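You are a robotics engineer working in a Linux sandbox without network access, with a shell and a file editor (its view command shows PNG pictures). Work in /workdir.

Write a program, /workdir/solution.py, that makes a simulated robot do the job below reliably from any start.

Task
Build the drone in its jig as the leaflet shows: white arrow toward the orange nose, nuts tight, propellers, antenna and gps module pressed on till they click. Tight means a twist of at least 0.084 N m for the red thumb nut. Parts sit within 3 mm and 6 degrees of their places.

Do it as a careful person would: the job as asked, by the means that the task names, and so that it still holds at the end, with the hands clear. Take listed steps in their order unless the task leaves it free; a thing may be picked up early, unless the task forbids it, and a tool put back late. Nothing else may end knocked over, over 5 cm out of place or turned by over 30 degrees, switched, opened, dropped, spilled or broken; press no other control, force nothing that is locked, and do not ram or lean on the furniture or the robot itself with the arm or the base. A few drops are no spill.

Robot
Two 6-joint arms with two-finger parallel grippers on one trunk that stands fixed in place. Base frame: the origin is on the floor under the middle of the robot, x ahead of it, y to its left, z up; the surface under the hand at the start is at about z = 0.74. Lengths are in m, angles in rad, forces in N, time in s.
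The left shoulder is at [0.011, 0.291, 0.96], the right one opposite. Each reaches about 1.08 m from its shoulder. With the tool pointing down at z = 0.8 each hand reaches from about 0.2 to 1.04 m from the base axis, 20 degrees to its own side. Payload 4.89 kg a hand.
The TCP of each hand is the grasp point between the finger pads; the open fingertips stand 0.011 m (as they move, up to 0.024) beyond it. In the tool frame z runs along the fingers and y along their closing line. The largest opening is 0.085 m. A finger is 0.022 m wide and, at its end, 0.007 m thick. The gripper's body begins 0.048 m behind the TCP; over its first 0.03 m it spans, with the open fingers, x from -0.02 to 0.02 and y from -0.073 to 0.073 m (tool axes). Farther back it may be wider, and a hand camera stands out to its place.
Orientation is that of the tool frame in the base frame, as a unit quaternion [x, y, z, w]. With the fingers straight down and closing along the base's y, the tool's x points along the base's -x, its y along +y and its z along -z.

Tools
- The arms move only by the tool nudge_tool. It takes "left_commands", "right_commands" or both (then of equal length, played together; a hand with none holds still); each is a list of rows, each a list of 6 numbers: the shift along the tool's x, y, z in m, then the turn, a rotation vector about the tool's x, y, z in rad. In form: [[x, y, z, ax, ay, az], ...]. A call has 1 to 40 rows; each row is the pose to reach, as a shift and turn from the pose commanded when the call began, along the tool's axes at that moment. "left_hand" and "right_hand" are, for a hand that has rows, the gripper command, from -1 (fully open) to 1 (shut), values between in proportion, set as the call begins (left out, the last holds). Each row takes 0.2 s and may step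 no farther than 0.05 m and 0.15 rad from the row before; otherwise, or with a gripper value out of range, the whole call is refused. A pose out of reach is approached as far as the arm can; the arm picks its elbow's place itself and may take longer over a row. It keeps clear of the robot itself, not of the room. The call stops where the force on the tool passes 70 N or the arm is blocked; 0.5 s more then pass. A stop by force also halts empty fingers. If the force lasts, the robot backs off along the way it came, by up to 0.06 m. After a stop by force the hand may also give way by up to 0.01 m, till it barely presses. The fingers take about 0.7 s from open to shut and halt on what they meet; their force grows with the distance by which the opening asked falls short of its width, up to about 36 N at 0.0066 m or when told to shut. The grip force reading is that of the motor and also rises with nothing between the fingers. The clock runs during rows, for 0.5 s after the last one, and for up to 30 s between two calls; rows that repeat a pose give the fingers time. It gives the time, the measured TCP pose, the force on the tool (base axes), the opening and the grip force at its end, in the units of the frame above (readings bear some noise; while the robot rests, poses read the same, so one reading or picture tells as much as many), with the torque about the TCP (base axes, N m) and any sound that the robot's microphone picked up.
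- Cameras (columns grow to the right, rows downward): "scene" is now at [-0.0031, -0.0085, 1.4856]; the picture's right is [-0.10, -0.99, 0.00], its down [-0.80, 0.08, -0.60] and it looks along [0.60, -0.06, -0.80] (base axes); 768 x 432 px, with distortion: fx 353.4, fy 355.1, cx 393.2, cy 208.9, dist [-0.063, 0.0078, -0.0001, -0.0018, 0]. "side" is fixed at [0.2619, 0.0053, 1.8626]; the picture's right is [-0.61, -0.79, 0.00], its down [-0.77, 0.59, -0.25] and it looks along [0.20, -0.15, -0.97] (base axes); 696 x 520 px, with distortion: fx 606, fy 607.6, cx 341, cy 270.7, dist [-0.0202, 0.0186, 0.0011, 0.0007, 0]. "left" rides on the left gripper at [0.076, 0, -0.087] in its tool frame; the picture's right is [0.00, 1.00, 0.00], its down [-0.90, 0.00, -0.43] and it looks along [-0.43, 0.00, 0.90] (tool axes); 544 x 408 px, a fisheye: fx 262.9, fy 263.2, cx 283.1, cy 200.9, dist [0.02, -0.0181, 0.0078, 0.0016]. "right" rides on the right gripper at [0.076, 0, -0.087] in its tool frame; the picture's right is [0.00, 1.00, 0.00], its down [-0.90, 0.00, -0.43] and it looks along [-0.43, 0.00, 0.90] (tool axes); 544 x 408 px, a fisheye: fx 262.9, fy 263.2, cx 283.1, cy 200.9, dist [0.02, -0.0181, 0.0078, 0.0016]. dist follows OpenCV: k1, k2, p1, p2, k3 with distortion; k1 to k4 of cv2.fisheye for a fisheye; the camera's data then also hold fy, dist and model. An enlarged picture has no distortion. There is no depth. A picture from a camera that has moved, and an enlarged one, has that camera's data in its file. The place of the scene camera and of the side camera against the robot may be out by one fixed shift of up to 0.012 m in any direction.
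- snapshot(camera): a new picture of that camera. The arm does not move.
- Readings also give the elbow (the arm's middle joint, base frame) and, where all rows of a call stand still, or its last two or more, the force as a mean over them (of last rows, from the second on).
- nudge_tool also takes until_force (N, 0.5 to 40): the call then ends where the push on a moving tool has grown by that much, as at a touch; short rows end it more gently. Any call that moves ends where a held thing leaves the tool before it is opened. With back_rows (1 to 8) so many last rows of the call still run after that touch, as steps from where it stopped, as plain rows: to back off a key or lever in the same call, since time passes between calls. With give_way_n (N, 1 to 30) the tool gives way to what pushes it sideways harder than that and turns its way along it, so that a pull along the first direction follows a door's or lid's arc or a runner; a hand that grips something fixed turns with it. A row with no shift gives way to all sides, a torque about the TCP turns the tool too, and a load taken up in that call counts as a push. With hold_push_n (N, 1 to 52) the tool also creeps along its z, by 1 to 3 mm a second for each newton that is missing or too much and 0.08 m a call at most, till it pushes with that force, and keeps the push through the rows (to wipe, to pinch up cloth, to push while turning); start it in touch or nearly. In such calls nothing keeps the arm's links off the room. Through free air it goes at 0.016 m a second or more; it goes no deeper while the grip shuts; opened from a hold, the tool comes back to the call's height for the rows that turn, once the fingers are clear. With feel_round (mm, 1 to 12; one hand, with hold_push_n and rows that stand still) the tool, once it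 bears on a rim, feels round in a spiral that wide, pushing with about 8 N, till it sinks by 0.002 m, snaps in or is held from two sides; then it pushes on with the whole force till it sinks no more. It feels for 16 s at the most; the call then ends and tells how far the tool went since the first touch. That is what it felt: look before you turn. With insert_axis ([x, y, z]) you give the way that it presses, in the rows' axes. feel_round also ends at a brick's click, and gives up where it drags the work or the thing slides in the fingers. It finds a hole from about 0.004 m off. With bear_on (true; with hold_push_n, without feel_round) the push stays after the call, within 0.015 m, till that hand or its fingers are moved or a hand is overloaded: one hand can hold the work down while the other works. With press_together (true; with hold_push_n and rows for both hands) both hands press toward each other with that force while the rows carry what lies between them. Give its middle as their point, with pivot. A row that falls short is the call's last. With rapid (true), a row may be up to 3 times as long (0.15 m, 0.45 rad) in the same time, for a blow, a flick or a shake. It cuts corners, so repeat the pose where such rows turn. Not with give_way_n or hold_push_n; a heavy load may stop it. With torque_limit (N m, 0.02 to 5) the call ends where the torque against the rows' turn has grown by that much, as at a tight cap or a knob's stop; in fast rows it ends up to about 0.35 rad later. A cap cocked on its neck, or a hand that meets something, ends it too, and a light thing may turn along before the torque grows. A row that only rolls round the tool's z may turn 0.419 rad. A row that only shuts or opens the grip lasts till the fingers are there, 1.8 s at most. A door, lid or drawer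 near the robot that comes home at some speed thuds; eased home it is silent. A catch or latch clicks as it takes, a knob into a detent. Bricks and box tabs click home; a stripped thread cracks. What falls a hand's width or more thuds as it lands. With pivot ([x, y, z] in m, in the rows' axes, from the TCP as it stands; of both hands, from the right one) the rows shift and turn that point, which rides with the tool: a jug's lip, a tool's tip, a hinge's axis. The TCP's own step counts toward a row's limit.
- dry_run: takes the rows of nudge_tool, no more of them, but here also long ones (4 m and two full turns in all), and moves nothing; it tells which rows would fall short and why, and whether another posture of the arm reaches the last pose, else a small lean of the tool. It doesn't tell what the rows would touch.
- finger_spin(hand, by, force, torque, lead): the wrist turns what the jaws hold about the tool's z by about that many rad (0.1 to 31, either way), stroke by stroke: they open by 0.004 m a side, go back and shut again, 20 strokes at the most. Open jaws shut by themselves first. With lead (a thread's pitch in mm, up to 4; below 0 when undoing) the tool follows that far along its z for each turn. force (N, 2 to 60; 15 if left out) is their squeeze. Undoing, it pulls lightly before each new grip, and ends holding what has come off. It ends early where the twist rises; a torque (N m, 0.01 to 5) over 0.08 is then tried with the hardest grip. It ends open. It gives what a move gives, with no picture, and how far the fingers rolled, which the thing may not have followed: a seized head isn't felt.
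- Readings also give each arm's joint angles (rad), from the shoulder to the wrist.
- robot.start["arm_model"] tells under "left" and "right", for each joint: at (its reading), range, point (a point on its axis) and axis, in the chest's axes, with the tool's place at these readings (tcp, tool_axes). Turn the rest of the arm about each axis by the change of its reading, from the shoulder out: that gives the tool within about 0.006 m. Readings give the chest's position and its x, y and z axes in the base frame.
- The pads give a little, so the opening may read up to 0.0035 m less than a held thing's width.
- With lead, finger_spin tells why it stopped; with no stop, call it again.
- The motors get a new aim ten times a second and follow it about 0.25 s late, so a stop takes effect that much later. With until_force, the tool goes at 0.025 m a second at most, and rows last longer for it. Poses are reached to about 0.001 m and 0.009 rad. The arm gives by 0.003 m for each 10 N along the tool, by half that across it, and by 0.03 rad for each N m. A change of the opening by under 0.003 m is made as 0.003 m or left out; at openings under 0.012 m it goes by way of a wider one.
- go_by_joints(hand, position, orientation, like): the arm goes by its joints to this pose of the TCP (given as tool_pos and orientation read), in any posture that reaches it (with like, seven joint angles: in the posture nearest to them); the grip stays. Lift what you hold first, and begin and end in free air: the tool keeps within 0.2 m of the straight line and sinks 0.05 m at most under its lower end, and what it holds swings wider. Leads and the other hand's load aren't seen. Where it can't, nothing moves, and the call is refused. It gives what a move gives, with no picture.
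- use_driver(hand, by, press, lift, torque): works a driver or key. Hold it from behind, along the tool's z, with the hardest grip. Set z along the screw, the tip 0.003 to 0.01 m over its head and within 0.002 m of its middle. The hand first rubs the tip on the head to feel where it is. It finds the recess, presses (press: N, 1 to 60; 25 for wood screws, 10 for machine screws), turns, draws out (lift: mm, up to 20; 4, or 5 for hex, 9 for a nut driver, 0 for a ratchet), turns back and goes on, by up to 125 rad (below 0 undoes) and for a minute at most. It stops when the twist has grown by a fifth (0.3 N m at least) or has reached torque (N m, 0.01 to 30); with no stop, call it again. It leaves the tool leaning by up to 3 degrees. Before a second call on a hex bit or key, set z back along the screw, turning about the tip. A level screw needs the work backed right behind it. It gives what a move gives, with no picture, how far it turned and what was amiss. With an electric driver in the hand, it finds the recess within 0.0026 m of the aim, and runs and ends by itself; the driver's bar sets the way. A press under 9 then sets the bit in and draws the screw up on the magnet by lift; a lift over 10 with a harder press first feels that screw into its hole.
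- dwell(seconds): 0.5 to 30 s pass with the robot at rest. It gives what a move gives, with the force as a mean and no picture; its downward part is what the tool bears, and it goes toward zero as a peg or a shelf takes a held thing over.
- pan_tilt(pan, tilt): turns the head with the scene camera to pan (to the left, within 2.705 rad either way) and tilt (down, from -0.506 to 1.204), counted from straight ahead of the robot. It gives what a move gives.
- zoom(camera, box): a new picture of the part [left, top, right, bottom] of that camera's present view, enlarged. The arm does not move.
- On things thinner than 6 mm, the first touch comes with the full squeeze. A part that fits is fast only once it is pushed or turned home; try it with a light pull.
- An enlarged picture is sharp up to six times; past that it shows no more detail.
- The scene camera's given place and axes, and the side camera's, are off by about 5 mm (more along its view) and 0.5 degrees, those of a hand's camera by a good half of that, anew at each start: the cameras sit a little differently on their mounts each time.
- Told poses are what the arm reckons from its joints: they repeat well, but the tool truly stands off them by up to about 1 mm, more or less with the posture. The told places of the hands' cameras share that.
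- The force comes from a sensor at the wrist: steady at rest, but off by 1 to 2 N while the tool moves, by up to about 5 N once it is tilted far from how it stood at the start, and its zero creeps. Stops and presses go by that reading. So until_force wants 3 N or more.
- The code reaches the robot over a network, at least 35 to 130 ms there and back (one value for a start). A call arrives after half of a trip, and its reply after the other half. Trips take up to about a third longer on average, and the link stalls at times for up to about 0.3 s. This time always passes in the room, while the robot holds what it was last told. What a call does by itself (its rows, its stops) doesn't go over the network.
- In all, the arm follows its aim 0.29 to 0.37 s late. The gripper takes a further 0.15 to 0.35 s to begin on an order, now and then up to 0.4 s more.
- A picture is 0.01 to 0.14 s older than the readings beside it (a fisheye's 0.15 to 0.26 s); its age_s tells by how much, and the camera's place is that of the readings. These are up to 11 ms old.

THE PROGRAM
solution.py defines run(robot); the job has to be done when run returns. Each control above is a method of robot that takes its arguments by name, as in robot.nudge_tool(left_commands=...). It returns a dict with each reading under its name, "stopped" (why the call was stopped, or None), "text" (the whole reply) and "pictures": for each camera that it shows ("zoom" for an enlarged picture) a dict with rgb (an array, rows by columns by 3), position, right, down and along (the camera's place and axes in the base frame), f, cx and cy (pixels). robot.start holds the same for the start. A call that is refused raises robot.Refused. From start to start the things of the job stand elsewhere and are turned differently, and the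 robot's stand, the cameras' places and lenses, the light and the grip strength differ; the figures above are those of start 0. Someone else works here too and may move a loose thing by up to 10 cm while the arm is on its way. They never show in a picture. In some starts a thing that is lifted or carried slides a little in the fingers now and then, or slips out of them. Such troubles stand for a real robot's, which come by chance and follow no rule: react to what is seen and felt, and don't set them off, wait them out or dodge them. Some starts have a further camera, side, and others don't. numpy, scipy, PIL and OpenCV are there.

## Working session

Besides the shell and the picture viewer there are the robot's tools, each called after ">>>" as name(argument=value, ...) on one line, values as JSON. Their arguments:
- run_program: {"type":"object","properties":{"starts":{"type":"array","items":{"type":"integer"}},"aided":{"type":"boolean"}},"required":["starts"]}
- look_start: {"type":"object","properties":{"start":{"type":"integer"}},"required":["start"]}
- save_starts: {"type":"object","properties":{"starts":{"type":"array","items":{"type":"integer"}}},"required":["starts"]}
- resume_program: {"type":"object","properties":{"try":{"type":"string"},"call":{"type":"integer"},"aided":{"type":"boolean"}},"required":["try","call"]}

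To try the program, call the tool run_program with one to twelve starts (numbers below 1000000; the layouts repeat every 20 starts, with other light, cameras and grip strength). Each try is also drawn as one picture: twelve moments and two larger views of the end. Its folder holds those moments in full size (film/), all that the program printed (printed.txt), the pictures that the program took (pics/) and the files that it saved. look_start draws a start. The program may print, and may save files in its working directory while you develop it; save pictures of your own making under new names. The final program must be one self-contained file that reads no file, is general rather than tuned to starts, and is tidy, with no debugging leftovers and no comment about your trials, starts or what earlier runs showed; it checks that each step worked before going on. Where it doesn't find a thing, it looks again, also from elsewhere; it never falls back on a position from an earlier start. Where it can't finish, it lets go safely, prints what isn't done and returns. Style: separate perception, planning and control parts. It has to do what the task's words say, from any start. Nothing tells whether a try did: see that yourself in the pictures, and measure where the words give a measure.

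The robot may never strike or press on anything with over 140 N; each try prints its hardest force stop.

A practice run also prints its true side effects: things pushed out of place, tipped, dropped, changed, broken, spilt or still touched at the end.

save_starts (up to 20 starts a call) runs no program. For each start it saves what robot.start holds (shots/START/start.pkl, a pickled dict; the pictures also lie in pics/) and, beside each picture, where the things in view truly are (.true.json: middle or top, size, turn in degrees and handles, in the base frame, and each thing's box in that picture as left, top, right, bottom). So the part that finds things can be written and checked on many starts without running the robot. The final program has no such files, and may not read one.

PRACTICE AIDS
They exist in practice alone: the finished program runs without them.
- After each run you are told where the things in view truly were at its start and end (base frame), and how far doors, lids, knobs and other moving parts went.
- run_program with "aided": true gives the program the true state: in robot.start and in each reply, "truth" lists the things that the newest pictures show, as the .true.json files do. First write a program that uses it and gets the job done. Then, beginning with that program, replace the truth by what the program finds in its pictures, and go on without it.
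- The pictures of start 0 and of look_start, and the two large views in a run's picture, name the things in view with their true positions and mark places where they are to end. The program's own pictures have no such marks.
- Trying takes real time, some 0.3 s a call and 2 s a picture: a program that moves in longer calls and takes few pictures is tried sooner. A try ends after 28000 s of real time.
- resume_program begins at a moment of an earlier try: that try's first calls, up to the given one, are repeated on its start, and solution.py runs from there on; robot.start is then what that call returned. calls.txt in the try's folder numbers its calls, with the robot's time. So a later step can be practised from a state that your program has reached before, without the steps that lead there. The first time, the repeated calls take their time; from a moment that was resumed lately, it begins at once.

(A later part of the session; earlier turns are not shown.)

```bash
cd /workdir; sed -n 341,700p src/c_perception.py
```

```text
    spread tells how far off guess may be (sideways, upward, in tilt, in heading); others are the
    poses and solids of things that may hide it.  The views may sway a little against each other;
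    with mount_spread, the mount of their camera is corrected as well.
    """
    last, views = views[-1], [copy(view) for view in views]
    sways = [SWAY if len(views) > 1 else (0, 0)] * len(views)
    doubt = np.r_[np.array(spread)[[0, 0, 1, 2, 2, 3]], np.repeat([mount_spread, *sways], 3)] + 1e-7
    firmness, moved, place = np.diag(doubt ** -2.0), np.zeros(len(doubt)), guess
    stages = [r for r in (3.0, 2.0, 1.2, 0.8, 0.5, 0.35, 0.22, 0.15) if r <= reach]
    for stage, width in enumerate(stages):
        if stage in (0, len(stages) - 3):
            shown = [visible_edges(view, shape, place, others) for view in views]
        terms = [(*found, np.c_[slopes, np.kron(own, slopes[:, 6:])])
                 for view, some, own in zip(views, shown, np.eye(len(views))) if some.any()
                 for *found, slopes in [edge_terms(view, shape, place, some, width)]]
        if not terms:
            return Fit(guess, 0.0)
        offsets, strengths, slopes = (np.vstack(column) for column in zip(*terms))
        change = np.zeros(len(doubt))
        for _ in range(6):
            belief = strengths * np.exp(-0.5 * ((offsets - (slopes @ change)[:, None]) / width) ** 2)
            belief /= belief.sum(axis=1, keepdims=True) + 3
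            noise = max(0.3, width) ** 2
            change = np.linalg.solve((slopes.T * belief.sum(axis=1)) @ slopes / noise + firmness,
                                     slopes.T @ (belief * offsets).sum(axis=1) / noise - firmness @ moved)
        moved += change
        place = place @ shift(*shape.middle) @ twist(change[:6]) @ shift(*-shape.middle)
        for view, sway in zip(views, change[12:].reshape(-1, 6)):
            view.mount = view.mount @ twist(change[6:12] + sway)
    mount = last.mount @ twist(moved[6:12])
    pixel = np.mean([view.depth(apply(place, shape.middle)) / view.focal[0] for view in views])
    on_edge = (np.abs(offsets - (slopes @ change)[:, None]) < max(0.22, 0.9 * pixel)) & (strengths > 1.5)
    support = on_edge.any(axis=1).sum() / max(len(offsets), 45)
    return Fit(last.told @ mount @ inverse(views[-1].pose) @ place, support, len(offsets), mount)


def best_fit(fits):
    return max(fits, key=lambda fit: fit.support, default=Fit(np.eye(4), 0.0))


def locate(views, shape, guess, slack, others=()):
    """The exact pose of a loose part within slack of guess: lying as usual if that fits, else like guess."""
    likeness, rough = polish(views, shape, *match(views, shape, guess, slack))
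    if likeness < LEAST_LIKENESS:
        return Fit(guess, 0.0)
    pivot = np.array(shape.key_point)
    level = shift(*apply(rough, pivot)) @ spin(heading(rough))
    usual = best_fit(fit_edges(views, shape, level @ pitch(angle) @ shift(*-pivot),
                               (2, 3, 0.01 if shape.stubby else 0.1, 0.05), 2.0, others)
                     for angle in shape.leans if tilt(guess) < 1)
    if usual.support > 0.78:
        return usual
    tipped = best_fit(fit_edges(views, shape, start, (2, 3, 0.1, 0.05), 2.0, others) for start in (guess, rough))
    return tipped if tipped.support > usual.support + 0.06 else usual


def search(views, bench, item, slack):
    """The exact pose of an item in two views: within slack of where it was, or farther off and lying in any way."""
    shape, points, sightings = item.shape, [], []
    known, others = [other for other in bench.items if other is not item], bench.covers(item, item.pose)
    for pair in itertools.product(*(new_patches(view, shape, known)[:6] for view in views)):
        point, miss = meeting_point(views, pair)
        if miss < 0.4 * shape.key_radius and TABLE_Z - 5 < point[2] < MAT_Z + 100:
            points.append(point)
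    for point in sorted(points, key=lambda point: apart(point, item.key))[:3]:
        for most in (0, bench.most_tilt(shape)):
            places = [shift(*point) @ attitude for attitude in attitudes(shape, most)]
            places = [place for place in places if bench.sunk(shape, place) < 3 + 0.7 * shape.key_radius]
            sightings += recognise(views, shape, places, most, 6)
    sightings.sort(key=lambda sighting: 0.03 * tilt(sighting[1]) - sighting[0])
    fits = [locate(views, shape, place, 6, others) for _, place in sightings[:8]]
    fits.append(locate(views, shape, item.pose, slack, others))
    count = max(fit.points for fit in fits) + 1

    def merit(fit):
        return (1.5 * (fit.support - 0.4) * fit.points / count + match(views, shape, fit.pose, 1)[0]
                - 0.03 * tilt(fit.pose) - 0.05 * max(0, bench.sunk(shape, fit.pose) - 2.5))

    return max((fit for fit in fits if bench.sunk(shape, fit.pose) < 15), key=merit, default=Fit(item.pose, 0.0))


def locate_held(view, shape, guess):
    """The pose of a part in the fingers: as it was gripped if that fits, else sunk or swung between the pads."""
    turning = 0.02 if shape.symmetry else 1e-4
    firm = fit_edges([view], shape, guess, (1, 0.3, 0.004 if shape.stubby else 0.04, turning), 2.0)
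    if firm.support > 0.7:
        return firm
    pads = view.tool @ shift(z=18)
    slips = [shift(z=-sunk) @ pads @ pitch(angle) @ inverse(pads) @ guess
             for sunk in (0, 2, 4, 6, 8) for angle in np.linspace(-0.3, 0.3, 7)]
    slips = sorted(slips, key=lambda slip: -slide(view, shape, slip, 1.5)[0])[:10]
    slid = best_fit(fit_edges([view], shape, slip, (1, 1, 0.02 if shape.stubby else 0.08, turning), 2.0)
                    for slip in [guess, *slips])
    return slid if slid.support > firm.support + 0.1 else firm


def locate_seated(view, shape, seat, others):
    """The pose of a part that has been let go in its seat; a propeller may have turned meanwhile."""
    turn = 0.0
    if shape.symmetry == 3:
        turn = max(np.linspace(-1, 1, 41), key=lambda angle: slide(view, shape, seat @ spin(angle), 2)[0])
    return fit_edges([view], shape, seat @ spin(turn), (0.5, 1, 0.02, 0.03), 2.0, others)


def calibrate(views, guess):
    """The base plate's pose and the camera's mount, from pictures taken all around the plate."""
    seen = []
    for view in views:
        _, rough = polish([view], FRAME, *slide(view, FRAME, guess, 12))
        seen.append(fit_edges([view], FRAME, rough, (3, 3, 0.03, 0.05)).pose)

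    def misfit(x):
        back = inverse(seen[0] @ twist(x[:6]))
        gaps = [untwist(back @ view.told @ twist(x[6:]) @ inverse(view.pose) @ place)
                for view, place in zip(views, seen)]
        return np.r_[(np.array(gaps) * [1, 1, 0.5, 100, 100, 200]).ravel(), x[6:] * np.repeat([0.03, 15], 3)]

    x = least_squares(misfit, np.zeros(12)).x
    for view in views:
        view.mount = twist(x[6:])
    return fit_edges(views, FRAME, seen[0] @ twist(x[:6]), (3, 3, 0.002, 0.05), 0.5, mount_spread=(3, 0.006))


# The bench: the mat, the parts on and around it, and whatever else stands there.

@dataclass(eq=False)
class Item:
    shape: Shape
    pose: np.ndarray
    mounted: bool = False
    moves: int = 0      # how often it has been put aside

    @property
    def key(self):
        return apply(self.pose, self.shape.key_point)


def joined(carrier, items):
    """A shape, in the carrier's axes, that has the edges of these items too."""
    shape = copy(carrier.shape)
    for item in items:
        place, rods = inverse(carrier.pose) @ item.pose, item.shape.rods
        shape.edge(apply(place, item.shape.points), item.shape.tangents @ place[:3, :3].T)
        shape.rods = np.vstack([shape.rods, np.c_[apply(place, rods[:, :3]), rods[:, 3:6] @ place[:3, :3].T, rods[:, 6]]])
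    return shape


def match_drone(view, frame, mounted):
    """The likeness and rough pose of the base plate with all that is mounted on it, should the jig have been pushed."""
    drone = copy(FRAME)
    drone.solids = [Solid(apply(place, at_height(solid.outline, 0))[:, :2], solid.bottom + place[2, 3],
                          solid.top + place[2, 3], solid.colour)
                    for item in mounted for place in [inverse(frame.pose) @ item.pose] for solid in item.shape.solids]
    return polish([view], drone, *match([view], drone, frame.pose, 40))


def locate_carrier(views, carrier, mounted, others):
    """The pose of the part that is to carry another one; the base plate is known by all that is mounted on it."""
    shape = joined(carrier, [item for item in mounted if item is not carrier]) if carrier.shape is FRAME else carrier.shape
    still = fit_edges(views, shape, carrier.pose, (0.4, 0.2, 0.002, 0.004), 0.8, others)
    if still.support > 0.6:
        return still
    moved = fit_edges(views, shape, carrier.pose, (3, 0.2, 0.002, 0.02), 3.0, others)
    return moved if moved.support > still.support + 0.08 else still


def grid(low, high, cell):
    """Middles of the cells of a map, indexed by x and y."""
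    return np.stack(np.meshgrid(*(np.arange(a, b, cell) for a, b in zip(low, high)), indexing="ij"), axis=-1)


def sample(image, pixels):
    columns, rows = np.clip(np.round(pixels), 0, np.array(image.shape[::-1]) - 1).astype(int).T
    return image[rows, columns]


def find_mat(views, otherwise):
    """The four corners of the blue mat, if the views show it."""
    cells = grid((150, -1000), (1300, 1000), 4.0)
    points, blue = at_height(cells.reshape(-1, 2), MAT_Z), np.zeros(cells.shape[:2], bool)
    for view in views:
        pixels = view.project(points)
        blue |= (view.covers(pixels) & (sample(view.colour("mat"), pixels) > 0.5)).reshape(blue.shape)
    blue = cv2.morphologyEx(blue.astype(np.uint8), cv2.MORPH_OPEN, np.ones((5, 5)))
    count, labels, stats, _ = cv2.connectedComponentsWithStats(cv2.morphologyEx(blue, cv2.MORPH_CLOSE, np.ones((9, 9))))
    if count < 2 or stats[1:, cv2.CC_STAT_AREA].max() < 3000:
        return otherwise
    largest = labels == 1 + stats[1:, cv2.CC_STAT_AREA].argmax()
    return cv2.boxPoints(cv2.minAreaRect(cells[largest].astype(np.float32))).astype(float)


def is_new(view, shape, point, known):
    """Whether a patch of the part's telling colour, seen at point, belongs to none of the known items."""
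    pixel = view.project(point)[0]
    return all(apart(view.on_level(pixel, item.key[2]), item.key) > 0.8 * max(shape.key_radius, item.shape.key_radius) + 2
               for item in known if shape.key_colour in (solid.colour for solid in item.shape.solids))


def new_patches(view, shape, known):
    return [point for point in key_patches(view, shape) if is_new(view, shape, point, known)]


def find_items(views, shape, count, most, known, doubt):
    """The count likeliest parts of this shape, tilted by up to most, besides the known items.

    doubt(shape, point) counts against a sighting at a point.
    """
    def likeliest(sightings):
        found = []
        for merit, likeness, place, view in sorted(sightings, key=lambda sighting: -sighting[0]):
            item = Item(shape, place)
            if likeness > LEAST_LIKENESS and is_new(view, shape, item.key, known + [other for _, other in found]):
                found.append((merit, item))
        return found[:count]

    def sight(view, point, bound):
        pixel = view.project(point)[0]
        places = [shift(*view.on_level(pixel, max(point[2], MAT_Z - lowest(shape, attitude)))) @ attitude
                  for attitude in attitudes(shape, bound)]
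        return [(likeness - 0.1 * (bound > 0) - doubt(shape, apply(place, shape.key_point)), likeness, place, view)
                for likeness, place in recognise([view], shape, places, bound, keep=1)]

    patches = [(view, point) for view in views
               for point in [p for p in new_patches(view, shape, known) if doubt(shape, p) < 1][:count + 12]]
    upright = [sight(view, point, 0)[0] for view, point in patches]
    clear = [item for merit, item in likeliest(upright) if merit > GOOD_LIKENESS]
    if len(clear) == count:
        return clear
    unclear = [patches[k] for k in np.argsort([-sighting[0] for sighting in upright])
               if is_new(patches[k][0], shape, patches[k][1], clear)]
    return [item for _, item in likeliest(sum((sight(*patch, most) for patch in unclear[:8]), upright))]


class Bench:
    """What is where: the items, and a map of the heights around them."""

    CELL = 2.0

    def __init__(self, mat):
        self.mat, self.items = mat, []
        self.misses, self.failed_grips = [], []     # sightings that a close look didn't confirm; tool poses
        self.fallen = set()                         # shapes of which a part may lie in any way
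        self.low = mat.min(axis=0) - 240
        self.cells = grid(self.low, mat.max(axis=0) + 240, self.CELL)
        on_mat = inside(mat, self.cells.reshape(-1, 2)).reshape(self.cells.shape[:2]).astype(np.uint8)
        self.inland = self.CELL * cv2.distanceTransform(on_mat, cv2.DIST_L2, 3)     # distance to the mat's edge
        self.floor = np.where(on_mat, MAT_Z, TABLE_Z).astype(np.float32)
        self.clutter = on_mat == 0

    def doubt(self, shape, point):
        """How much it tells against a sighting that it lies far off the mat, or where a close look found nothing."""
        outside = -cv2.pointPolygonTest(self.mat.astype(np.float32), tuple(map(float, point[:2])), True)
        misses = sum(miss.shape is shape and apart(miss.key, point) < 15 for miss in self.misses)
        return 0.8 * (1 - 0.7 ** misses) + np.interp(outside, [20, 150, 160], [0, 0.19, 1])

    def sunk(self, shape, place):
        """How deep a part at this pose would reach into the mat or the table."""
        corners = apply(place, shape.corners)
        return (np.where(sample(self.inland, self.index(corners)) > 8, MAT_Z, TABLE_Z) - corners[:, 2]).max()

    def most_tilt(self, shape):
        if shape in self.fallen:
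            return np.pi / 2 if shape is CLAMP else np.pi       # the clamp plate is alike on both sides
        return 1.7 if shape.topples else 0.8

    @property
    def mounted(self):
        return [item for item in self.items if item.mounted]

    def loose(self, shape=None):
        return [item for item in self.items if not item.mounted and shape in (None, item.shape)]

    def covers(self, besides, near):
        """Poses and solids of the other items near a pose: they may hide a part there."""
        return [(item.pose, item.shape.solids) for item in self.items
                if item is not besides and apart(item.pose, near) < 150]

    def move_drone(self, old, new):
        """Follow a push that has taken the base plate from one pose to another."""
        motion = shift(*new[:2, 3], MAT_Z) @ spin(heading(new)) @ inverse(old)
        for item in self.mounted:
            item.pose = motion @ item.pose

    def take_stock(self, views, known=()):
        """Find anew all parts that are still needed, besides the known ones."""
        self.items = self.mounted + list(known)
        for shape in PARTS:
            needed = shape.count - sum(item.shape is shape for item in self.items)
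            if needed > 0:
                self.items += find_items(views, shape, needed, self.most_tilt(shape), self.items, self.doubt)
        self.note_clutter(views)

    def note_clutter(self, views):
        """Mark where the nearest picture shows neither bare mat or table nor one of the items."""
        points = np.dstack([self.cells, self.floor]).reshape(-1, 3)
        nearest = np.full(len(points), np.inf)
        for view in views:
            drawn = np.zeros_like(view.blind(2), np.uint8)
            for item in self.items:
                for solid in item.shape.solids:
                    fill_hull(drawn, view.project(apply(item.pose, solid.corners)) / 2, 1)
            pixels, distance = view.project(points), np.linalg.norm(points - view.eye, axis=1)
            shown = np.flatnonzero(view.covers(pixels) & ~sample(view.blind(2), pixels / 2) & (distance < nearest))
            explained, mat, wood = (sample(image, pixels[shown] / 2) > 0.3 for image in (
                cv2.dilate(drawn, np.ones((5, 5))), view.colour("mat", 2), view.colour("wood", 2)))
            self.clutter.flat[shown] = ~(explained | mat | wood & (self.inland.flat[shown] < 10))
            nearest[shown] = distance[shown]

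    def heights(self, besides=()):
        """The height map without some items; clutter is taken to be the taller the wider it is."""
        clutter = cv2.morphologyEx(self.clutter.astype(np.uint8), cv2.MORPH_OPEN, np.ones((2, 2)))
        width = cv2.distanceTransform(cv2.morphologyEx(clutter, cv2.MORPH_CLOSE, np.ones((7, 7))), cv2.DIST_L2, 3)
        tallest = np.where(self.cells[..., 0] < self.mat[:, 0].min(), 0, 200)    # in front lies the room's floor
        heights = self.floor + np.minimum(2.5 * self.CELL * width + 3 * (width > 0), tallest)
        layers = [apply(item.pose, solid.corners) for item in self.items if item not in besides
                  for solid in item.shape.solids]
        drawn = np.zeros_like(self.floor)
        for corners in sorted(layers, key=lambda corners: corners[:, 2].max()):
            fill_hull(drawn, self.index(corners), corners[:, 2].max())
        return np.maximum(heights, drawn).astype(np.float32)

    def index(self, points):
        return (points[:, 1::-1] - self.low[::-1]) / self.CELL

    def clearance(self, heights, points):
        """How far each point stands above the height map."""
        return points[:, 2] - sample(heights, self.index(points))
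```

```bash
cd /workdir; cat src/d_planning.py
```

```text
# ======================================================================================
# Planning
# ======================================================================================

FINGER_GAP = 3.0        # between each pad and a part before the fingers shut
MOST_ROLL = 2.85        # of the wrist, either way
MOST_LEAN = 1.15        # of the hand against the vertical
DETOUR = 12.0           # the cost of putting a part aside to take it anew


class ArmModel:
    """The links of one arm, to tell how a tool pose stretches it and rolls its wrist."""

    def __init__(self, start, name):
        model = start["arm_model"][name]
        chest = shift(*1000 * np.array(start["chest position"]))
        chest[:3, :3] = np.array(start["chest axes"]).T
        points = apply(chest, 1000 * np.array([*model["point"], model["tcp"]]))
        axes = np.array(model["axis"]) @ chest[:3, :3].T
        self.shoulder = points[0]
        self.length = np.linalg.norm(np.cross(np.diff(points[[1, 3, 4]], axis=0), axes[1]), axis=1).sum()
        self.sideways = (points[5] - points[0]) @ axes[1]
        self.wrist = abs((points[7] - points[4]) @ axes[5])
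        self.hand = abs((points[7] - points[5]) @ axes[6])

    def bend(self, tool):
        """At a tool pose: the length that the arm has to spare, its wrist's roll and the wrist's height."""
        zx, zy, zz = tool[:3, 2]
        x, y, z = tool[:3, 3] - self.hand * tool[:3, 2] - self.shoulder
        swing = np.arctan2(y, x) - np.arcsin(self.sideways / max(np.hypot(x, y), abs(self.sideways)))
        c, s = np.cos(swing), np.sin(swing)
        outward = np.array([-zz * c, -zz * s, zx * c + zy * s])
        outward /= np.linalg.norm(outward)
        wrist = np.array([x + self.sideways * s, y - self.sideways * c, z]) - self.wrist * outward
        roll = np.arctan2(outward @ tool[:3, 1], -outward @ tool[:3, 0])
        return self.length - np.linalg.norm(wrist), roll, wrist[2] + self.shoulder[2]

    def strain(self, tool):
        """A cost for working at a tool pose and a little above it; infinite if the arm can't."""
        spare, roll, height = self.bend(tool)
        if spare < 16 or abs(roll) > MOST_ROLL or height < MAT_Z + 125 or lean(tool) > MOST_LEAN:
            return np.inf
        return 60 / spare + 0.4 * abs(roll) + 4 * lean(tool) ** 2

    def within_reach(self, tool, pivot):
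        """A tool pose, swung about pivot toward the shoulder as far as it takes to reach it."""
        axis = np.cross(pivot - self.shoulder, (0, 0, 1)) / apart(pivot, self.shoulder)
        for angle in np.arange(0, 0.75, 0.05):
            swung = shift(*pivot) @ pose(turn=angle * axis) @ shift(*-pivot) @ tool
            if self.bend(swung)[0] > 16:
                break
        return swung

    def drawn_in(self, tool):
        """A tool pose, shifted toward the shoulder as far as it takes to reach it."""
        inward = (self.shoulder - tool[:3, 3]) * (1, 1, 0) / apart(self.shoulder, tool)
        return shift(*inward * 1.2 * max(0, 14 - self.bend(tool)[0])) @ tool

    def turn_between(self, start, end):
        """The turn about the vertical from start to end that keeps the wrist within its range."""
        needed = self.bend(start)[1] - self.bend(end)[1]
        return needed + wrap(heading(end) - heading(start) - needed)


def viewpoint(point, side, offset=(35, 0, 110)):
    """The tool pose, fingers down, in whose axes point lies at offset."""
    return tool_down(point, side) @ shift(*-np.array(offset, float))


def between(start, end, share, turn):
    """A pose on the way from start to end that turns by turn about the vertical."""
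    rest = Rotation.from_matrix((spin(turn) @ start)[:3, :3].T @ end[:3, :3]).as_rotvec()
    result = spin(share * turn) @ start @ pose(turn=share * rest)
    result[:3, 3] = start[:3, 3] + share * (end[:3, 3] - start[:3, 3])
    return result


def face_points(corners, spacing=4.0):
    """Points around a face and, more sparsely, on it."""
    middle = corners.mean(axis=0)
    rim = np.vstack([np.linspace(a, b, int(np.linalg.norm(b - a) / spacing) + 1, endpoint=False)
                     for a, b in zip(corners, np.roll(corners, -1, axis=0))])
    return np.vstack([rim, middle, (rim[::2] + middle) / 2] if np.ptp(rim, axis=0).max() > 30 else [rim, middle])


@lru_cache(maxsize=None)
def gripper_points(opening):
    camera = Solid(rectangle(22, 95, -22, 22), -110, -72, None)
    wrist = [Solid(circle(0, 0, radius), -290, front, None) for radius, front in ((38, -85), (42, -118), (42, -150))]
    solids = [*gripper_solids(opening), camera, *wrist]
    return np.vstack([face_points(at_height(solid.outline, solid.top)) for solid in solids])


@lru_cache(maxsize=None)
def part_points(shape):
    return np.vstack([face_points(face) for solid in shape.solids for face in np.split(solid.corners, 2)])


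def fouls(item, tool, width):
    """Whether the gripper, at a tool pose, meets the item anywhere but between its pads."""
    points = apply(inverse(tool) @ item.pose, part_points(item.shape))
    return any(((points > solid.corners.min(axis=0)) & (points < solid.corners.max(axis=0))).all(axis=1).any()
               for opening in (width + 2, width + 2 * FINGER_GAP) for solid in gripper_solids(opening))


def crowding(bench, heights, tool, opening):
    """A cost for how deep the gripper reaches into the height map; its body counts more than its fingers."""
    points = gripper_points(round(opening))
    depth = np.clip(1.0 - bench.clearance(heights, apply(tool, points)), 0, 8) * np.where(points[:, 2] < -40, 4, 1)
    return depth.max() + 0.2 * depth.sum()


def effort(bench, hand, tool):
    """A cost for working at a tool pose: the arm's strain, and how far its wrist may swing toward the other arm."""
    across = hand.side * (bench.mat[:, 1].mean() - tool[1, 3]) + 300 * np.sin(lean(tool))
    return hand.arm.strain(tool) + max(0, across - 200) / 4


def route(bench, heights, arm, start, end, points):
    """Poses from start to end, or to above it, that keep these points of the tool clear of the height map."""
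    turn = arm.turn_between(start, end)
    count = int(max(apart(start, end) / 15, abs(turn) / 0.15, angle_between(start, end) / 0.1)) + 2
    poses = [start, *(arm.drawn_in(between(start, end, share, turn)) for share in np.linspace(0, 1, count)[1:-1]), end]
    widened = cv2.dilate(heights, np.ones((9, 9)))
    needed = np.array([p[2, 3] + max(0, 7 - bench.clearance(widened, apply(p, points)).min()) for p in poses])
    level = np.minimum(np.maximum.accumulate(needed), np.maximum.accumulate(needed[::-1])[::-1])
    level = np.maximum(level, np.maximum(np.r_[level[1:], level[-1]], np.r_[level[0], level[:-1]]))
    return [shift(z=z - p[2, 3]) @ p for p, z in zip(poses, level)]


@lru_cache(maxsize=None)
def seat_turns(shape):
    """The turns about its axis with which a part fits its seat."""
    count = 12 if shape.symmetry in (0, 3) else shape.symmetry
    return [spin(2 * np.pi * k / count) for k in range(count)]


def seat_of(place):
    return place.carrier.item.pose @ place.seat


@dataclass
class Plan:
    hand: "Hand"
    item: Item
    grip: Grip
    lift: float
    cost: float
    place: Place = None         # None if the item is only to be put aside
    turn: np.ndarray = None     # of the part about its axis, in its seat

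    @property
    def grasp(self):
        """The tool's pose when it takes the item."""
        return shift(z=self.lift) @ self.item.pose @ self.grip.tool

    @property
    def held(self):
        """The part's pose in the tool's axes."""
        return inverse(self.grasp) @ self.item.pose

    @property
    def tips(self):
        return self.grasp @ shift(z=tip_length(self.grip.width))

    @property
    def headroom(self):
        """From how high the open fingers come at the item."""
        top = apply(self.item.pose, self.item.shape.corners)[:, 2].max()
        return min(top - self.tips[2, 3] + 11 * np.sin(lean(self.grasp)) + 14, 55)

    @property
    def seat(self):
        return seat_of(self.place) @ self.turn


def sits(shape, where, seat):
    error = untwist(inverse(seat) @ (where if shape.symmetry in (1, 4) else turned_like(where, seat)))
    return np.abs(error[:3]).max() < 2.5 and np.abs(error[3:]).max() < 0.08


def on_its_way_in(item, place):
    """The seat, turned like the item, if the item is on its bolts, shaft or socket already."""
    if place is None:
        return None
    offset = inverse(seat_of(place)) @ item.pose
    period = 2 * np.pi / item.shape.symmetry if item.shape.symmetry in (1, 4) else 1e-9
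    twisted = wrap(heading(offset), period)
    if apart(offset, (0, 0)) < 2.5 and -4 < offset[2, 3] < place.depth - 2 and tilt(offset) < 0.2 and abs(twisted) < 0.12:
        return seat_of(place) @ spin(heading(offset) - twisted)
    return None


def failures(bench, tips):
    """How often grips have failed with the fingertips about there; one from the same direction counts twice."""
    return sum(1 + (angle_between(tips, other) < 0.2) for other in bench.failed_grips
               if apart(tips, other) < 7 and abs(tips[:3, 1] @ other[:3, 1]) > 0.9)


def hemmed_in(bench, item):
    """Whether several grips in a row have failed on a loose item that lies low beside something."""
    middle, radius = apply(item.pose, item.shape.middle), item.shape.radius
    return middle[2] < MAT_Z + 25 and sum(apart(tips, middle) < radius + 8 for tips in bench.failed_grips) >= 3


def ways_to_take(bench, heights, hands, item):
    """Plans, as yet without a place, for the grips that a hand reaches; the best first."""
    plans, least = [], np.inf
    for grip in sorted(item.shape.grips, key=lambda grip: grip.cost):
        lowest_tool = item.pose @ grip.tool
        if grip.cost > least and not grip.mounts or lean(lowest_tool) > MOST_LEAN or abs(lowest_tool[2, 1]) > 0.7:
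            continue
        for lift in np.linspace(0, grip.lift, 3):
            tool = shift(z=lift) @ lowest_tool
            efforts = [effort(bench, hand, tool) + apart(hand.pose, tool) / 250 for hand in hands]
            cost = (grip.cost + lift + crowding(bench, heights, tool, grip.width + 2 * FINGER_GAP)
                    + 7 * failures(bench, tool @ shift(z=tip_length(grip.width))))
            if grip.mounts or cost + min(efforts) < least and not fouls(item, tool, grip.width):
                least = min(least, cost + min(efforts))
                plans += [Plan(hand, item, grip, lift, cost + more) for hand, more in zip(hands, efforts)]
    return sorted((plan for plan in plans if plan.cost < np.inf), key=lambda plan: plan.cost)


def plan_move(bench, hands, item, place):
    """The best way to bring an item to a place, or else aside; None if no hand reaches it."""
    heights = bench.heights([item])
    takes = ways_to_take(bench, heights, hands, item)
    if not takes:
        return None
    best = replace(takes[0], cost=takes[0].cost + DETOUR * (1 + 3 * item.moves + 4 * (item.shape is ANTENNA)))
    for take in takes if place else []:
        if take.cost < best.cost and take.grip.mounts:
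            tool = inverse(take.held)
            for turn in seat_turns(item.shape):
                put = seat_of(place) @ turn @ tool
                cost = take.cost + effort(bench, take.hand, put)
                for opening in (take.grip.width, take.grip.width + 8):
                    cost += crowding(bench, heights, put, opening) / 2 if cost < best.cost else 0
                if cost < best.cost:
                    best = replace(take, cost=cost, place=place, turn=turn)
    return best


def choose(bench, hands, items, places):
    """The best plan for any of the items: for one that is half in already, else for the nearest free place."""
    plans = []
    for item in items:
        begun = [place for place in places if on_its_way_in(item, place) is not None]
        crowds = {place: len(set(in_the_way(bench, place)) - {item}) for place in begun or places}
        place = min(crowds, key=lambda place: (crowds[place], apart(seat_of(place), item.pose)), default=None)
        if plan := plan_move(bench, hands, item, place):
            plans.append(replace(plan, cost=plan.cost + 20 * crowds.get(place, 0) - 1000 * len(begun)))
    return min(plans, key=lambda plan: plan.cost, default=None)


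def in_the_way(bench, place, margin=14):
    """The loose items that lie under or close to the part of a place."""
    seat = seat_of(place)
    outline, items = apply(seat, part_points(place.shape))[:, :2], []
    for item in bench.loose():
        points = apply(item.pose, part_points(item.shape))
        points = points[points[:, 2] > seat[2, 3] - margin, :2]
        stands = item.shape is ANTENNA and tilt(item.pose) < 0.3
        if not stands and apart(item.pose, seat) < 200 and cdist(outline, points).min(initial=margin) < margin:
            items.append(item)
    return items


def way_off(jig, shape, place):
    """The poses through which a part is lifted; one that hangs on a bolt is levelled about it and drawn off."""
    normal, poses, height = place[:3, 2], [place], 24
    for tip in apply(jig, np.array(BOLT_TIPS)):
        if tilt(place) < 0.8 and hidden(tip[None] - (0, 0, 45), tip, place, shape.solids)[0]:
            hole = tip + (0, 0, normal @ (apply(place, (0, 0, 2)) - tip) / normal[2])
            turn = np.cross(normal, (0, 0, 1)) / np.sinc(tilt(place) / np.pi)
            poses = [shift(*hole) @ pose(turn=share * turn) @ shift(*-hole) @ place for share in np.linspace(0, 1, 9)]
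            rise = (apply(place, shape.corners) - apply(poses[-1], shape.corners))[:, 2].max()
            poses = [shift(z=z) @ turned_pose for z, turned_pose in zip(np.linspace(0, rise, 9), poses)]
            height = max(MAT_Z + BOLT_TOP + 4 - poses[-1][2, 3], 10)
            break
    return poses[1:] + [shift(z=z) @ poses[-1] for z in np.linspace(0, height, int(height / 5) + 2)[1:]]


def look_back(setbacks):
    """How far back from the mat's middle to survey it; after setbacks, from other places."""
    return (0, 0, 70, -60)[setbacks % 4]


def resting_pose(shape, held, opening):
    """A held part on level ground at the origin, as close to its way of resting as the hand can set it down."""
    points = apply(inverse(held), gripper_points(round(opening)))
    tips = gripper_points(round(opening))[:, 2] > -10
    rests = [pitch(shape.leans[len(shape.leans) // 2])]
    if shape is ANTENNA:        # it can't stand on its plug
        rests = [pitch(np.pi / 2) @ spin(angle) for angle in ALL_ROUND]
    rest = max(rests, key=lambda turn: apply(turn, points[~tips])[:, 2].min()) @ shift(*-shape.middle)
    tool = rest @ inverse(held)
    axis = np.cross(tool[:3, 2], (0, 0, -1))
    for angle in np.arange(0, lean(tool) + 0.1, 0.1):
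        place = pose(turn=angle * axis / (np.linalg.norm(axis) + 1e-9)) @ rest
        place = shift(z=-lowest(shape, place)) @ place
        if lean(place @ inverse(held)) < MOST_LEAN - 0.1 and (apply(place, points)[:, 2] > np.where(tips, -7, 3)).all():
            break
    return place


def free_spot(bench, hands, hand, jig):
    """A pose on the mat, clear of the drone and handy for these hands, for what one of them holds."""
    item, heights = hand.item, bench.heights([hand.item])
    cells, resting = bench.cells[::6, ::6].reshape(-1, 2), resting_pose(item.shape, hand.held, hand.opening + 8)
    radius = item.shape.radius + 20 * (tilt(resting) > 0.3)
    bare = (heights == MAT_Z) & (bench.inland > 15)
    room = bench.CELL * cv2.distanceTransform(bare.astype(np.uint8), cv2.DIST_L2, 3)[::6, ::6].ravel() - radius
    costs = (cdist(cells, [other.arm.shoulder[:2] for other in hands]).max(axis=1)
             + 0.5 * np.linalg.norm(cells - item.key[:2], axis=1) + 20 * np.maximum(22 - room, 0)
             + 20 * np.maximum(135 + radius - np.linalg.norm(cells - jig[:2, 3], axis=1), 0))
    options = []
    for k, angle in itertools.product(np.argsort(costs), ALL_ROUND[::2]):
        spot = shift(*cells[k], MAT_Z) @ spin(angle) @ resting
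        tool = spot @ inverse(hand.held)
        if (cost := effort(bench, hand, tool)) < 25:
            options.append((cost + costs[k] / 20 + crowding(bench, heights, shift(z=8) @ tool, hand.opening + 8), spot))
        if len(options) == 500:
            break
    return min(options, key=lambda option: option[0], default=(0, item.pose))[1]


def plan_rake(bench, hand, item):
    """A tool pose at which the shut fingertips bear on a hemmed-in item, and the way to draw it into the open."""
    heights, with_item = bench.heights([item]), bench.heights()
    body, middle = apply(item.pose, part_points(item.shape)), apply(item.pose, item.shape.middle)
    soles, options = grid((-10, -6), (11, 7), 2.0).reshape(-1, 2), []
    for offset, side in itertools.product(grid((-24, -24), (25, 25), 4.0).reshape(-1, 2), ALL_ROUND[::2]):
        under = middle[:2] + offset + turned(soles, side)
        tops = sample(with_item, bench.index(under))
        bearing = (tops > tops.max() - 1) & (tops > sample(heights, bench.index(under)))
        if bearing.sum() >= 6:
            tool = tool_down((*middle[:2] + offset, tops.max() + tip_length(0)), side)
            options.append((effort(bench, hand, tool) + crowding(bench, heights, tool, 0) - bearing.mean()
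                            + apart(under[bearing].mean(axis=0), middle) / 5, tool))
    cost, tool = min(options, key=lambda option: option[0], default=(np.inf, None))

    def hindrance(way):
        return sum(crowding(bench, heights, shift(*way * share) @ tool, 0)
                   + 40 * np.clip(-2 - bench.clearance(heights, body + way * share), 0, 8).mean()
                   for share in (0.2, 0.4, 0.7, 1))

    return (tool, min(at_height(circle(0, 0, 45, 24), 0), key=hindrance)) if cost < np.inf else None


def raised(tool, distance):
    """A tool pose, moved as steeply upward as the fingers can slide along what is between them."""
    way = np.array([0, 0, 1]) - tool[2, 1] * tool[:3, 1]
    return shift(*way * distance / np.linalg.norm(way)) @ tool
```

```bash
cd /workdir; cat src/e_control.py src/z_debug.py
```

```text
# ======================================================================================
# Control
# ======================================================================================

class Mishap(Exception):
    """A step didn't work out; it may be tried again."""


class Dropped(Mishap):
    def __init__(self, item):
        super().__init__(f"the {item.shape.name} has slipped out of the fingers")
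        self.item = item


class Rig:
    """The robot and its newest readings."""

    def __init__(self, robot):
        self.robot, self.readings = robot, dict(robot.start)
        self.hands = [Hand(self, "left"), Hand(self, "right")]

    def call(self, name, **arguments):
        try:
            reply = getattr(self.robot, name)(**arguments)
        except self.robot.Refused as refusal:
            raise Mishap(f"{name} was refused: {refusal}") from refusal
        self.readings.update(reply)
        return reply


class Hand:
    """One arm with its gripper and camera."""

    def __init__(self, rig, name):
        self.rig, self.name = rig, name
        self.arm = ArmModel(rig.robot.start, name)
        self.side = np.sign(self.arm.shoulder[1])
        self.mount = np.eye(4)      # where the camera truly sits against its told place
        self.bias = np.zeros(3)     # where the tool truly stands against its told place
        self.lens = View(rig.robot.start["pictures"][name], self.mount, self.pose, self.opening)
        self.item, self.held = None, None       # what the fingers hold, and its pose in the tool's axes
        self.parked = False

    def reading(self, key):
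        return self.rig.readings[f"{self.name}_{key}"]

    @property
    def pose(self):
        matrix = shift(*1000 * np.array(self.reading("tool_pos")) + self.bias)
        matrix[:3, :3] = Rotation.from_quat(self.reading("orientation")).as_matrix()
        return matrix

    @property
    def opening(self):
        return 1000 * self.reading("grip_width")

    def facing(self, tool):
        """The direction of the camera's side at a tool pose, if the wrist can keep it with the fingers down."""
        roll = self.arm.bend(tool_down(tool[:3, 3], heading(tool)))[1]
        return heading(tool) + roll - np.clip(roll, -2.6, 2.6)

    def sight(self):
        """The camera's whole view from where the hand stands, without a picture."""
        view = copy(self.lens)
        view.told, view.mount = self.pose @ inverse(view.tool) @ view.told, self.mount
        view.tool, view.gripper = self.pose, gripper_solids(self.opening)
        return view

    def look(self, things, margin):
        """An enlarged picture of what can be seen of these items, with a margin (mm) around them."""
        view = self.sight()
        pixels = np.vstack([view.project(apply(things[0].pose, things[0].shape.middle)),
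                            *(edge_pixels(view, thing.shape, thing.pose) for thing in things)])
        low, high = pixels.min(axis=0), pixels.max(axis=0)
        scale = view.focal[0] / np.linalg.norm(things[0].key - view.eye)
        half = np.clip((high - low).max() / 2 + margin * scale, 45, 125)
        middle = np.clip((low + high) / 2, half, view.size - half)
        return self.zoom([*middle - half, *middle + half])

    def zoom(self, box):
        reply = self.rig.call("zoom", camera=self.name, box=[float(edge) for edge in box])
        return View(reply["pictures"]["zoom"], self.mount, self.pose, self.opening, self.bias)

    def nudge(self, rows, opening, **options):
        self.parked = False
        if opening is not None:
            options[f"{self.name}_hand"] = float(np.clip(1 - 2 * opening / MAX_OPENING, -1, 1))
        reply = self.rig.call("nudge_tool", **{f"{self.name}_commands": rows}, **options)
        if self.item and (self.opening < 3 or "left the tool" in (reply["stopped"] or "")):
            item, self.item = self.item, None
            item.pose = self.pose @ self.held
            raise Dropped(item)
        return reply

    def play(self, poses, opening=None, **options):
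        """One call that takes the tool through these poses."""
        rows = np.array([untwist(inverse(self.pose) @ p) for p in poses]) * [1e-3, 1e-3, 1e-3, 1, 1, 1]
        return self.nudge(rows.tolist(), opening, **options)

    def follow(self, corners, opening=None, within=6.0):
        """Go through free air along a line of poses, gently with a load, and come to rest at the last."""
        poses = paced([self.pose, *corners], *((25, 0.2) if self.item else (70, 0.3)))
        poses += poses[-1:] * 2
        while poses:
            count = next((k for k, row in enumerate(poses[:40]) if k and angle_between(self.pose, row) > 2.7), 40)
            reply = self.play(poses[:count], opening, rapid=True)
            if reply["stopped"]:
                raise Mishap(f"the {self.name} hand was stopped: {reply['stopped']}")
            poses = poses[count:]
        if np.linalg.norm((self.pose - corners[-1])[:3, 3]) > within:
            raise Mishap(f"the {self.name} hand fell short")

    def way_over(self, bench, target, opening):
        points = gripper_points(round(max(self.opening, opening or 0)))
        if self.item:
            points = np.vstack([points, apply(self.held, part_points(self.item.shape))])
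        return route(bench, bench.heights([self.item]), self.arm, self.pose, target, points)

    def travel(self, bench, target, opening=None):
        """Go to a pose, over whatever stands between."""
        self.follow([*self.way_over(bench, target, opening), target], opening)

    def hover(self, bench, target, sight, opening=None):
        """Go as near to a pose as reach and room allow, still facing the point sight."""
        self.follow(self.way_over(bench, self.arm.within_reach(target, sight), opening), opening, within=np.inf)

    def advance(self, way, limit, pace=3.0):
        """Move straight by the vector way, pace mm a row, unless the push grows by limit first; end at ease."""
        count = min(int(np.linalg.norm(way) / pace) + 1, 40)
        poses = [shift(*way * share) @ self.pose for share in np.arange(1, count + 1) / count]
        reply = self.play(poses, until_force=limit)
        lag = (poses[-1] - self.pose)[:3, 3]
        if not reply["stopped"] and np.linalg.norm(lag) > 1.5:
            self.play([shift(*-lag) @ self.pose])
        return reply

    def gap(self, seat):
        """How far the held part stands over its seat."""
        return (inverse(seat) @ self.pose @ self.held)[2, 3]

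    def feel_round(self, way):
        """Press the held part along way and circle till it slips into its hole."""
        axis = self.pose[:3, :3].T @ way
        self.play([self.pose] * 2, hold_push_n=8, feel_round=2.5, insert_axis=axis.tolist())

    @property
    def roll_room(self):
        """How far the wrist may still roll about the tool's z, forward and back."""
        return np.array([MOST_ROLL, -MOST_ROLL]) - self.arm.bend(self.pose)[1]

    def roll(self, angle, lead=0.0, opening=None, **options):
        """Set the fingers, then turn about the tool's z, going along it by lead for each full turn."""
        angles = [0.0] * (4 if opening else 0) + np.linspace(0, angle, int(abs(angle) / 0.41) + 2)[1:].tolist()
        return self.nudge([[0, 0, 1e-3 * lead * a / (2 * np.pi), 0, 0, a] for a in angles], opening, **options)

    def spin(self, angle, torque, lead):
        """Turn a nut stroke by stroke; tells how far the fingers rolled and whether the torque was reached."""
        reply = self.rig.call("finger_spin", hand=self.name, by=angle, force=20, torque=torque, lead=lead)
        return abs(reply["fingers rolled"]), "torque asked for" in (reply["stopped"] or "")

    def set_fingers(self, opening):
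        return self.play([self.pose], opening)

    def let_go(self, distance):
        """Open the fingers a little and raise them."""
        self.item = None
        self.set_fingers(min(self.opening + 8, MAX_OPENING))
        self.follow([raised(self.pose, distance)], within=np.inf)


def paced(corners, longest, widest):
    """Rows along a line of poses, no longer and no wider than given, that stop at its sharp corners."""
    moves = np.array([untwist(inverse(a) @ b) for a, b in zip(corners, corners[1:])])
    steps = np.diff([corner[:3, 3] for corner in corners], axis=0)
    times = np.maximum(np.linalg.norm(steps, axis=1) / longest, np.linalg.norm(moves[:, 3:], axis=1) / widest)
    upright = [np.hypot(*step[:2]) < 0.2 * abs(step[2]) for step in steps]
    rows = []
    for _, leg in itertools.groupby(np.flatnonzero(times > 1e-3), key=lambda k: upright[k]):
        leg = list(leg)
        ends = np.cumsum(times[leg])
        for moment in np.linspace(0, ends[-1], int(np.ceil(ends[-1])) + 1)[1:]:
            n = min(np.searchsorted(ends, moment), len(leg) - 1)
            k, share = leg[n], 1 - (ends[n] - moment) / times[leg[n]]
            rows.append(corners[k] @ twist(share * moves[k]))
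        rows.append(rows[-1])
    return rows[:-1] or corners[-1:]


# ---- development only ----
import pickle as _pk, time as _time, os as _os, sys as _sys, traceback as _tb
_D = dict(n=0, k=0, log=None, t0=_time.time(), rig=None)
_OPT = dict(resume=None, stop=None, skip='', drops=0, most=7, quick='', only='')
#OPT#
def _L(*a):
    if _D['log'] is None: _D['log'] = open('log.txt', 'w')
    _D['log'].write(f"[{_D['n']}] " + ' '.join(map(str, a)) + '\n'); _D['log'].flush()
def _show(T, tool=False): return f"({T[0,3]:.1f},{T[1,3]:.1f},{T[2,3]:.1f} y{np.degrees(heading(T)):.1f} l{np.degrees(tilt(T) if T[2,2] > -0.3 or not tool else lean(T)):.1f})"
def _d(A, B):
    e = untwist(inverse(A) @ B); return "d(" + " ".join(f"{v:.2f}" for v in e[:3]) + " | " + " ".join(f"{v:.1f}" for v in np.degrees(e[3:])) + ")"
def _who(skip=2):
    f = _sys._getframe(skip); names = []
    while f and len(names) < 2:
        n = f.f_code.co_name
        if not n.startswith(('_', '<')) and n not in ('play', 'call', 'nudge'): names.append(n)
        f = f.f_back
    return '<'.join(names)
_call = Rig.call
def _rcall(self, name, **a):
    r = _call(self, name, **a); _D['n'] += 1
    if name != 'zoom':
        h = next((h for h in self.hands if h.name + '_commands' in a or a.get('hand') == h.name), self.hands[0])
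        rows = a.get(h.name + '_commands', [])
        o = {k: (round(v, 3) if isinstance(v, float) else v) for k, v in a.items() if not k.endswith('_commands') and k not in ('rapid', 'hand')}
        _L(f"t{r['clock']:.0f} {h.name[0]} {_who()} r{len(rows)} {o or ''} -> {_show(h.pose, True)} F{np.round(h.reading('ft_force'), 1).tolist()} w{h.opening:.1f}", ('STOP ' + r['stopped'].replace('stopped in ', '').replace('the force on the tool changed by as much as was asked', 'touch').split('; the commanded')[0][:150]) if r['stopped'] else '')
        with open('texts.txt', 'a') as f: f.write(f"[{_D['n']}] {r['text']}\n")
        extra = [l for l in r['text'].split('\n') if l.strip() and not l.startswith(('clock', 'left', 'right', 'chest', 'head', 'stopped', 'strokes', 'stops so far'))]
        if extra: _L('   TEXT', ' / '.join(extra)[:400])
    return r
Rig.call = _rcall
_vinit = View.__init__
def _view(self, picture, mount, tool, opening, bias=(0, 0, 0)):
    _vinit(self, picture, mount, tool, opening, bias); self.n = _D['n']
    if picture.get('model') != 'fisheye':
        with open('views.pkl', 'ab') as f: _pk.dump((self.n, {k: v for k, v in picture.items() if k != 'rgb'}, cv2.imencode('.jpg', self.rgb, [1, 97])[1], mount, tool, opening, np.array(bias)), f)
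View.__init__ = _view
_fit = fit_edges
def _fit_edges(views, shape, guess, spread, reach=1.2, others=(), mount_spread=(0, 0)):
    f = _fit(views, shape, guess, spread, reach, others, mount_spread)
    _L(f"   fit {_who()} {shape.name} v{[v.n for v in views]} {_show(f.pose)} s{f.support:.2f} {_d(guess, f.pose)}")
    with open('fits.pkl', 'ab') as o:
        _pk.dump(dict(n=_D['n'], who=_who(), views=[v.n for v in views], shape=shape.name, guess=guess, spread=spread, reach=reach, pose=f.pose, support=f.support,
                      others=[(p, next(s.name for s in [FRAME] + PARTS if s.solids is so)) for p, so in others]), o)
    return f
fit_edges = _fit_edges
_minit = Mishap.__init__
def _mishap(self, *a): _minit(self, *a); _L('MISHAP', *a)
Mishap.__init__ = _mishap
class _P(_pk.Pickler):
    def persistent_id(self, o):
        if isinstance(o, Shape): return ('shape', o.name)
        if isinstance(o, Rig): return ('rig',)
        if isinstance(o, Hand): return ('hand', o.name)
        if isinstance(o, type) and o.__name__ in ('Item', 'Place', 'Bench', 'Grip', 'Plan', 'Solid'): return ('class', o.__name__)
def _save(job):
    _os.makedirs('state', exist_ok=True)
    with open(f"state/{_D['n']}.pkl", 'wb') as f:
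        d = {k: v for k, v in job.__dict__.items() if k not in ('rig', 'hands')}
        import io, zlib
        b = io.BytesIO(); _P(b).dump((d, [(h.mount, h.bias) for h in job.hands])); f.write(zlib.compress(b.getvalue(), 1))
def _load(job, path):
    import io, zlib
    class U(_pk.Unpickler):
        def persistent_load(self, i):
            return {'shape': lambda: next(s for s in [FRAME] + PARTS if s.name == i[1]), 'rig': lambda: job.rig,
                    'hand': lambda: next(h for h in job.hands if h.name == i[1]), 'class': lambda: globals()[i[1]]}[i[0]]()
    d, hs = U(io.BytesIO(zlib.decompress(open(path, 'rb').read()))).load()
    job.__dict__.update(d)
    job.bench.__dict__.setdefault('fallen', set())
    if isinstance(job.in_work, Place): job.in_work = None
    fresh = sum(leaflet(Place(FRAME, None, np.eye(4), 0)), [])
    for p, q in zip(sum(job.steps, []), fresh): p.seat, p.depth = q.seat, q.depth
    for h, (m, b) in zip(job.hands, hs): h.mount, h.bias = m, b
_pick = Job.take
def _jpick(self, plan, *a):
    _save(self)
    _L(f"=== {plan.item.shape.name} {plan.hand.name} at {_show(plan.item.pose)} cost {plan.cost:.1f} cpu {_time.process_time():.0f} real {_time.time() - _D['t0']:.0f}")
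    if _OPT['stop'] == plan.item.shape.name: raise SystemExit
    p = _pick(self, plan, *a); t = p.grip.tool @ shift(z=tip_length(p.grip.width))
    _L(f"   plan {p.hand.name} {'mount' if p.place else 'ASIDE'} at {t[:3, 3].round(1).tolist()} side {np.degrees(heading(t)):.0f} lean {np.degrees(lean(p.grip.tool)):.0f} lift {p.lift:.1f} cost {p.cost:.1f} item {_show(p.item.pose)}"); return p
Job.take = _jpick
_begin = Job.begin
def _jbegin(self, k):
    if _OPT['resume']:
        _D['n'] = int(_os.path.basename(_OPT['resume'])[:-4]); _load(self, _OPT['resume'])
    else:
        _begin(self, k)
        _L('items', [(i.shape.name[:5], *i.key[:2].round().astype(int).tolist()) for i in self.bench.items], [h.bias.round(2) for h in self.hands])
Job.begin = _jbegin
_gap = Hand.gap
_lower = Job.lower
def _jlower(self, plan, seat, feel):
    r = _lower(self, plan, seat, feel); _L(f"   lower {plan.item.shape.name} {r} gap {plan.hand.gap(seat):.1f}"); return r
Job.lower = _jlower
print = lambda *a, _p=print: (_L('PRINT', *a), str(a[0]).startswith('Trying') or _p(str(a[0])[:70]))
_do = Job.do
def _jdo(self, places):
    if places[0].shape.name not in _OPT['skip']: _do(self, places)
Job.do = _jdo
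_follow = Hand.follow
def _hfollow(self, corners, opening=None, within=6.0):
    it, f, names = self.item, _sys._getframe(1), []
    while f: names.append(f.f_code.co_name); f = f.f_back
    if it and _OPT['drops'] and 'bring' in names and names[0] in ('travel', 'hover') and not hasattr(it, 'tried') and _OPT['only'] in it.shape.name:
        it.tried = True
        rng = _D.setdefault('rng', np.random.default_rng(int(abs(self.lens.rgb.sum()) % 100000)))
        if rng.random() < float(_OPT['drops']) and _D['k'] < int(_OPT['most']):
            _D['k'] += 1
            poses = paced([self.pose, *corners], 25, 0.2)
            k = max(0, len(poses) - 1 - int(rng.uniform(0, 1) * min(len(poses), 9)))
            if k: _follow(self, poses[:k], None, np.inf)
            _L(f"   DROP {it.shape.name} row {k}/{len(poses)} at {_show(self.pose @ self.held)}")
            self.item = None
            self.play((poses[k:] + poses[-1:] * 4)[:4], self.opening + 9, rapid=True)
            it.pose = self.pose @ self.held
            raise Dropped(it)
    return _follow(self, corners, opening, within)
Hand.follow = _hfollow
if _OPT['quick']:
    Job.screw_down = lambda self, hand: None
    _sits = sits
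    sits = lambda shape, where, seat: _sits(shape, where, seat) or shape is NUT and _sits(shape, shift(z=-3) @ where, seat)
_run = run
def run(robot):
    if _OPT['resume']:
        st = _pk.load(open(_os.path.dirname(_os.path.dirname(_OPT['resume'])) + '/start.pkl', 'rb'))
        now = dict(robot.start); robot.start.update(st)
        _rinit = Rig.__init__
        def init(self, robot):
            _rinit(self, robot); self.readings.update(now)
        Rig.__init__ = init
    _pk.dump(dict(robot.start) if not _OPT['resume'] else st, open('start.pkl', 'wb'))
    try: _run(robot)
    except SystemExit: pass
    except Exception:
        _L(_tb.format_exc()); print(_tb.format_exc()[-120:])
    _L(f"END cpu {_time.process_time():.0f} real {_time.time() - _D['t0']:.0f}")
```

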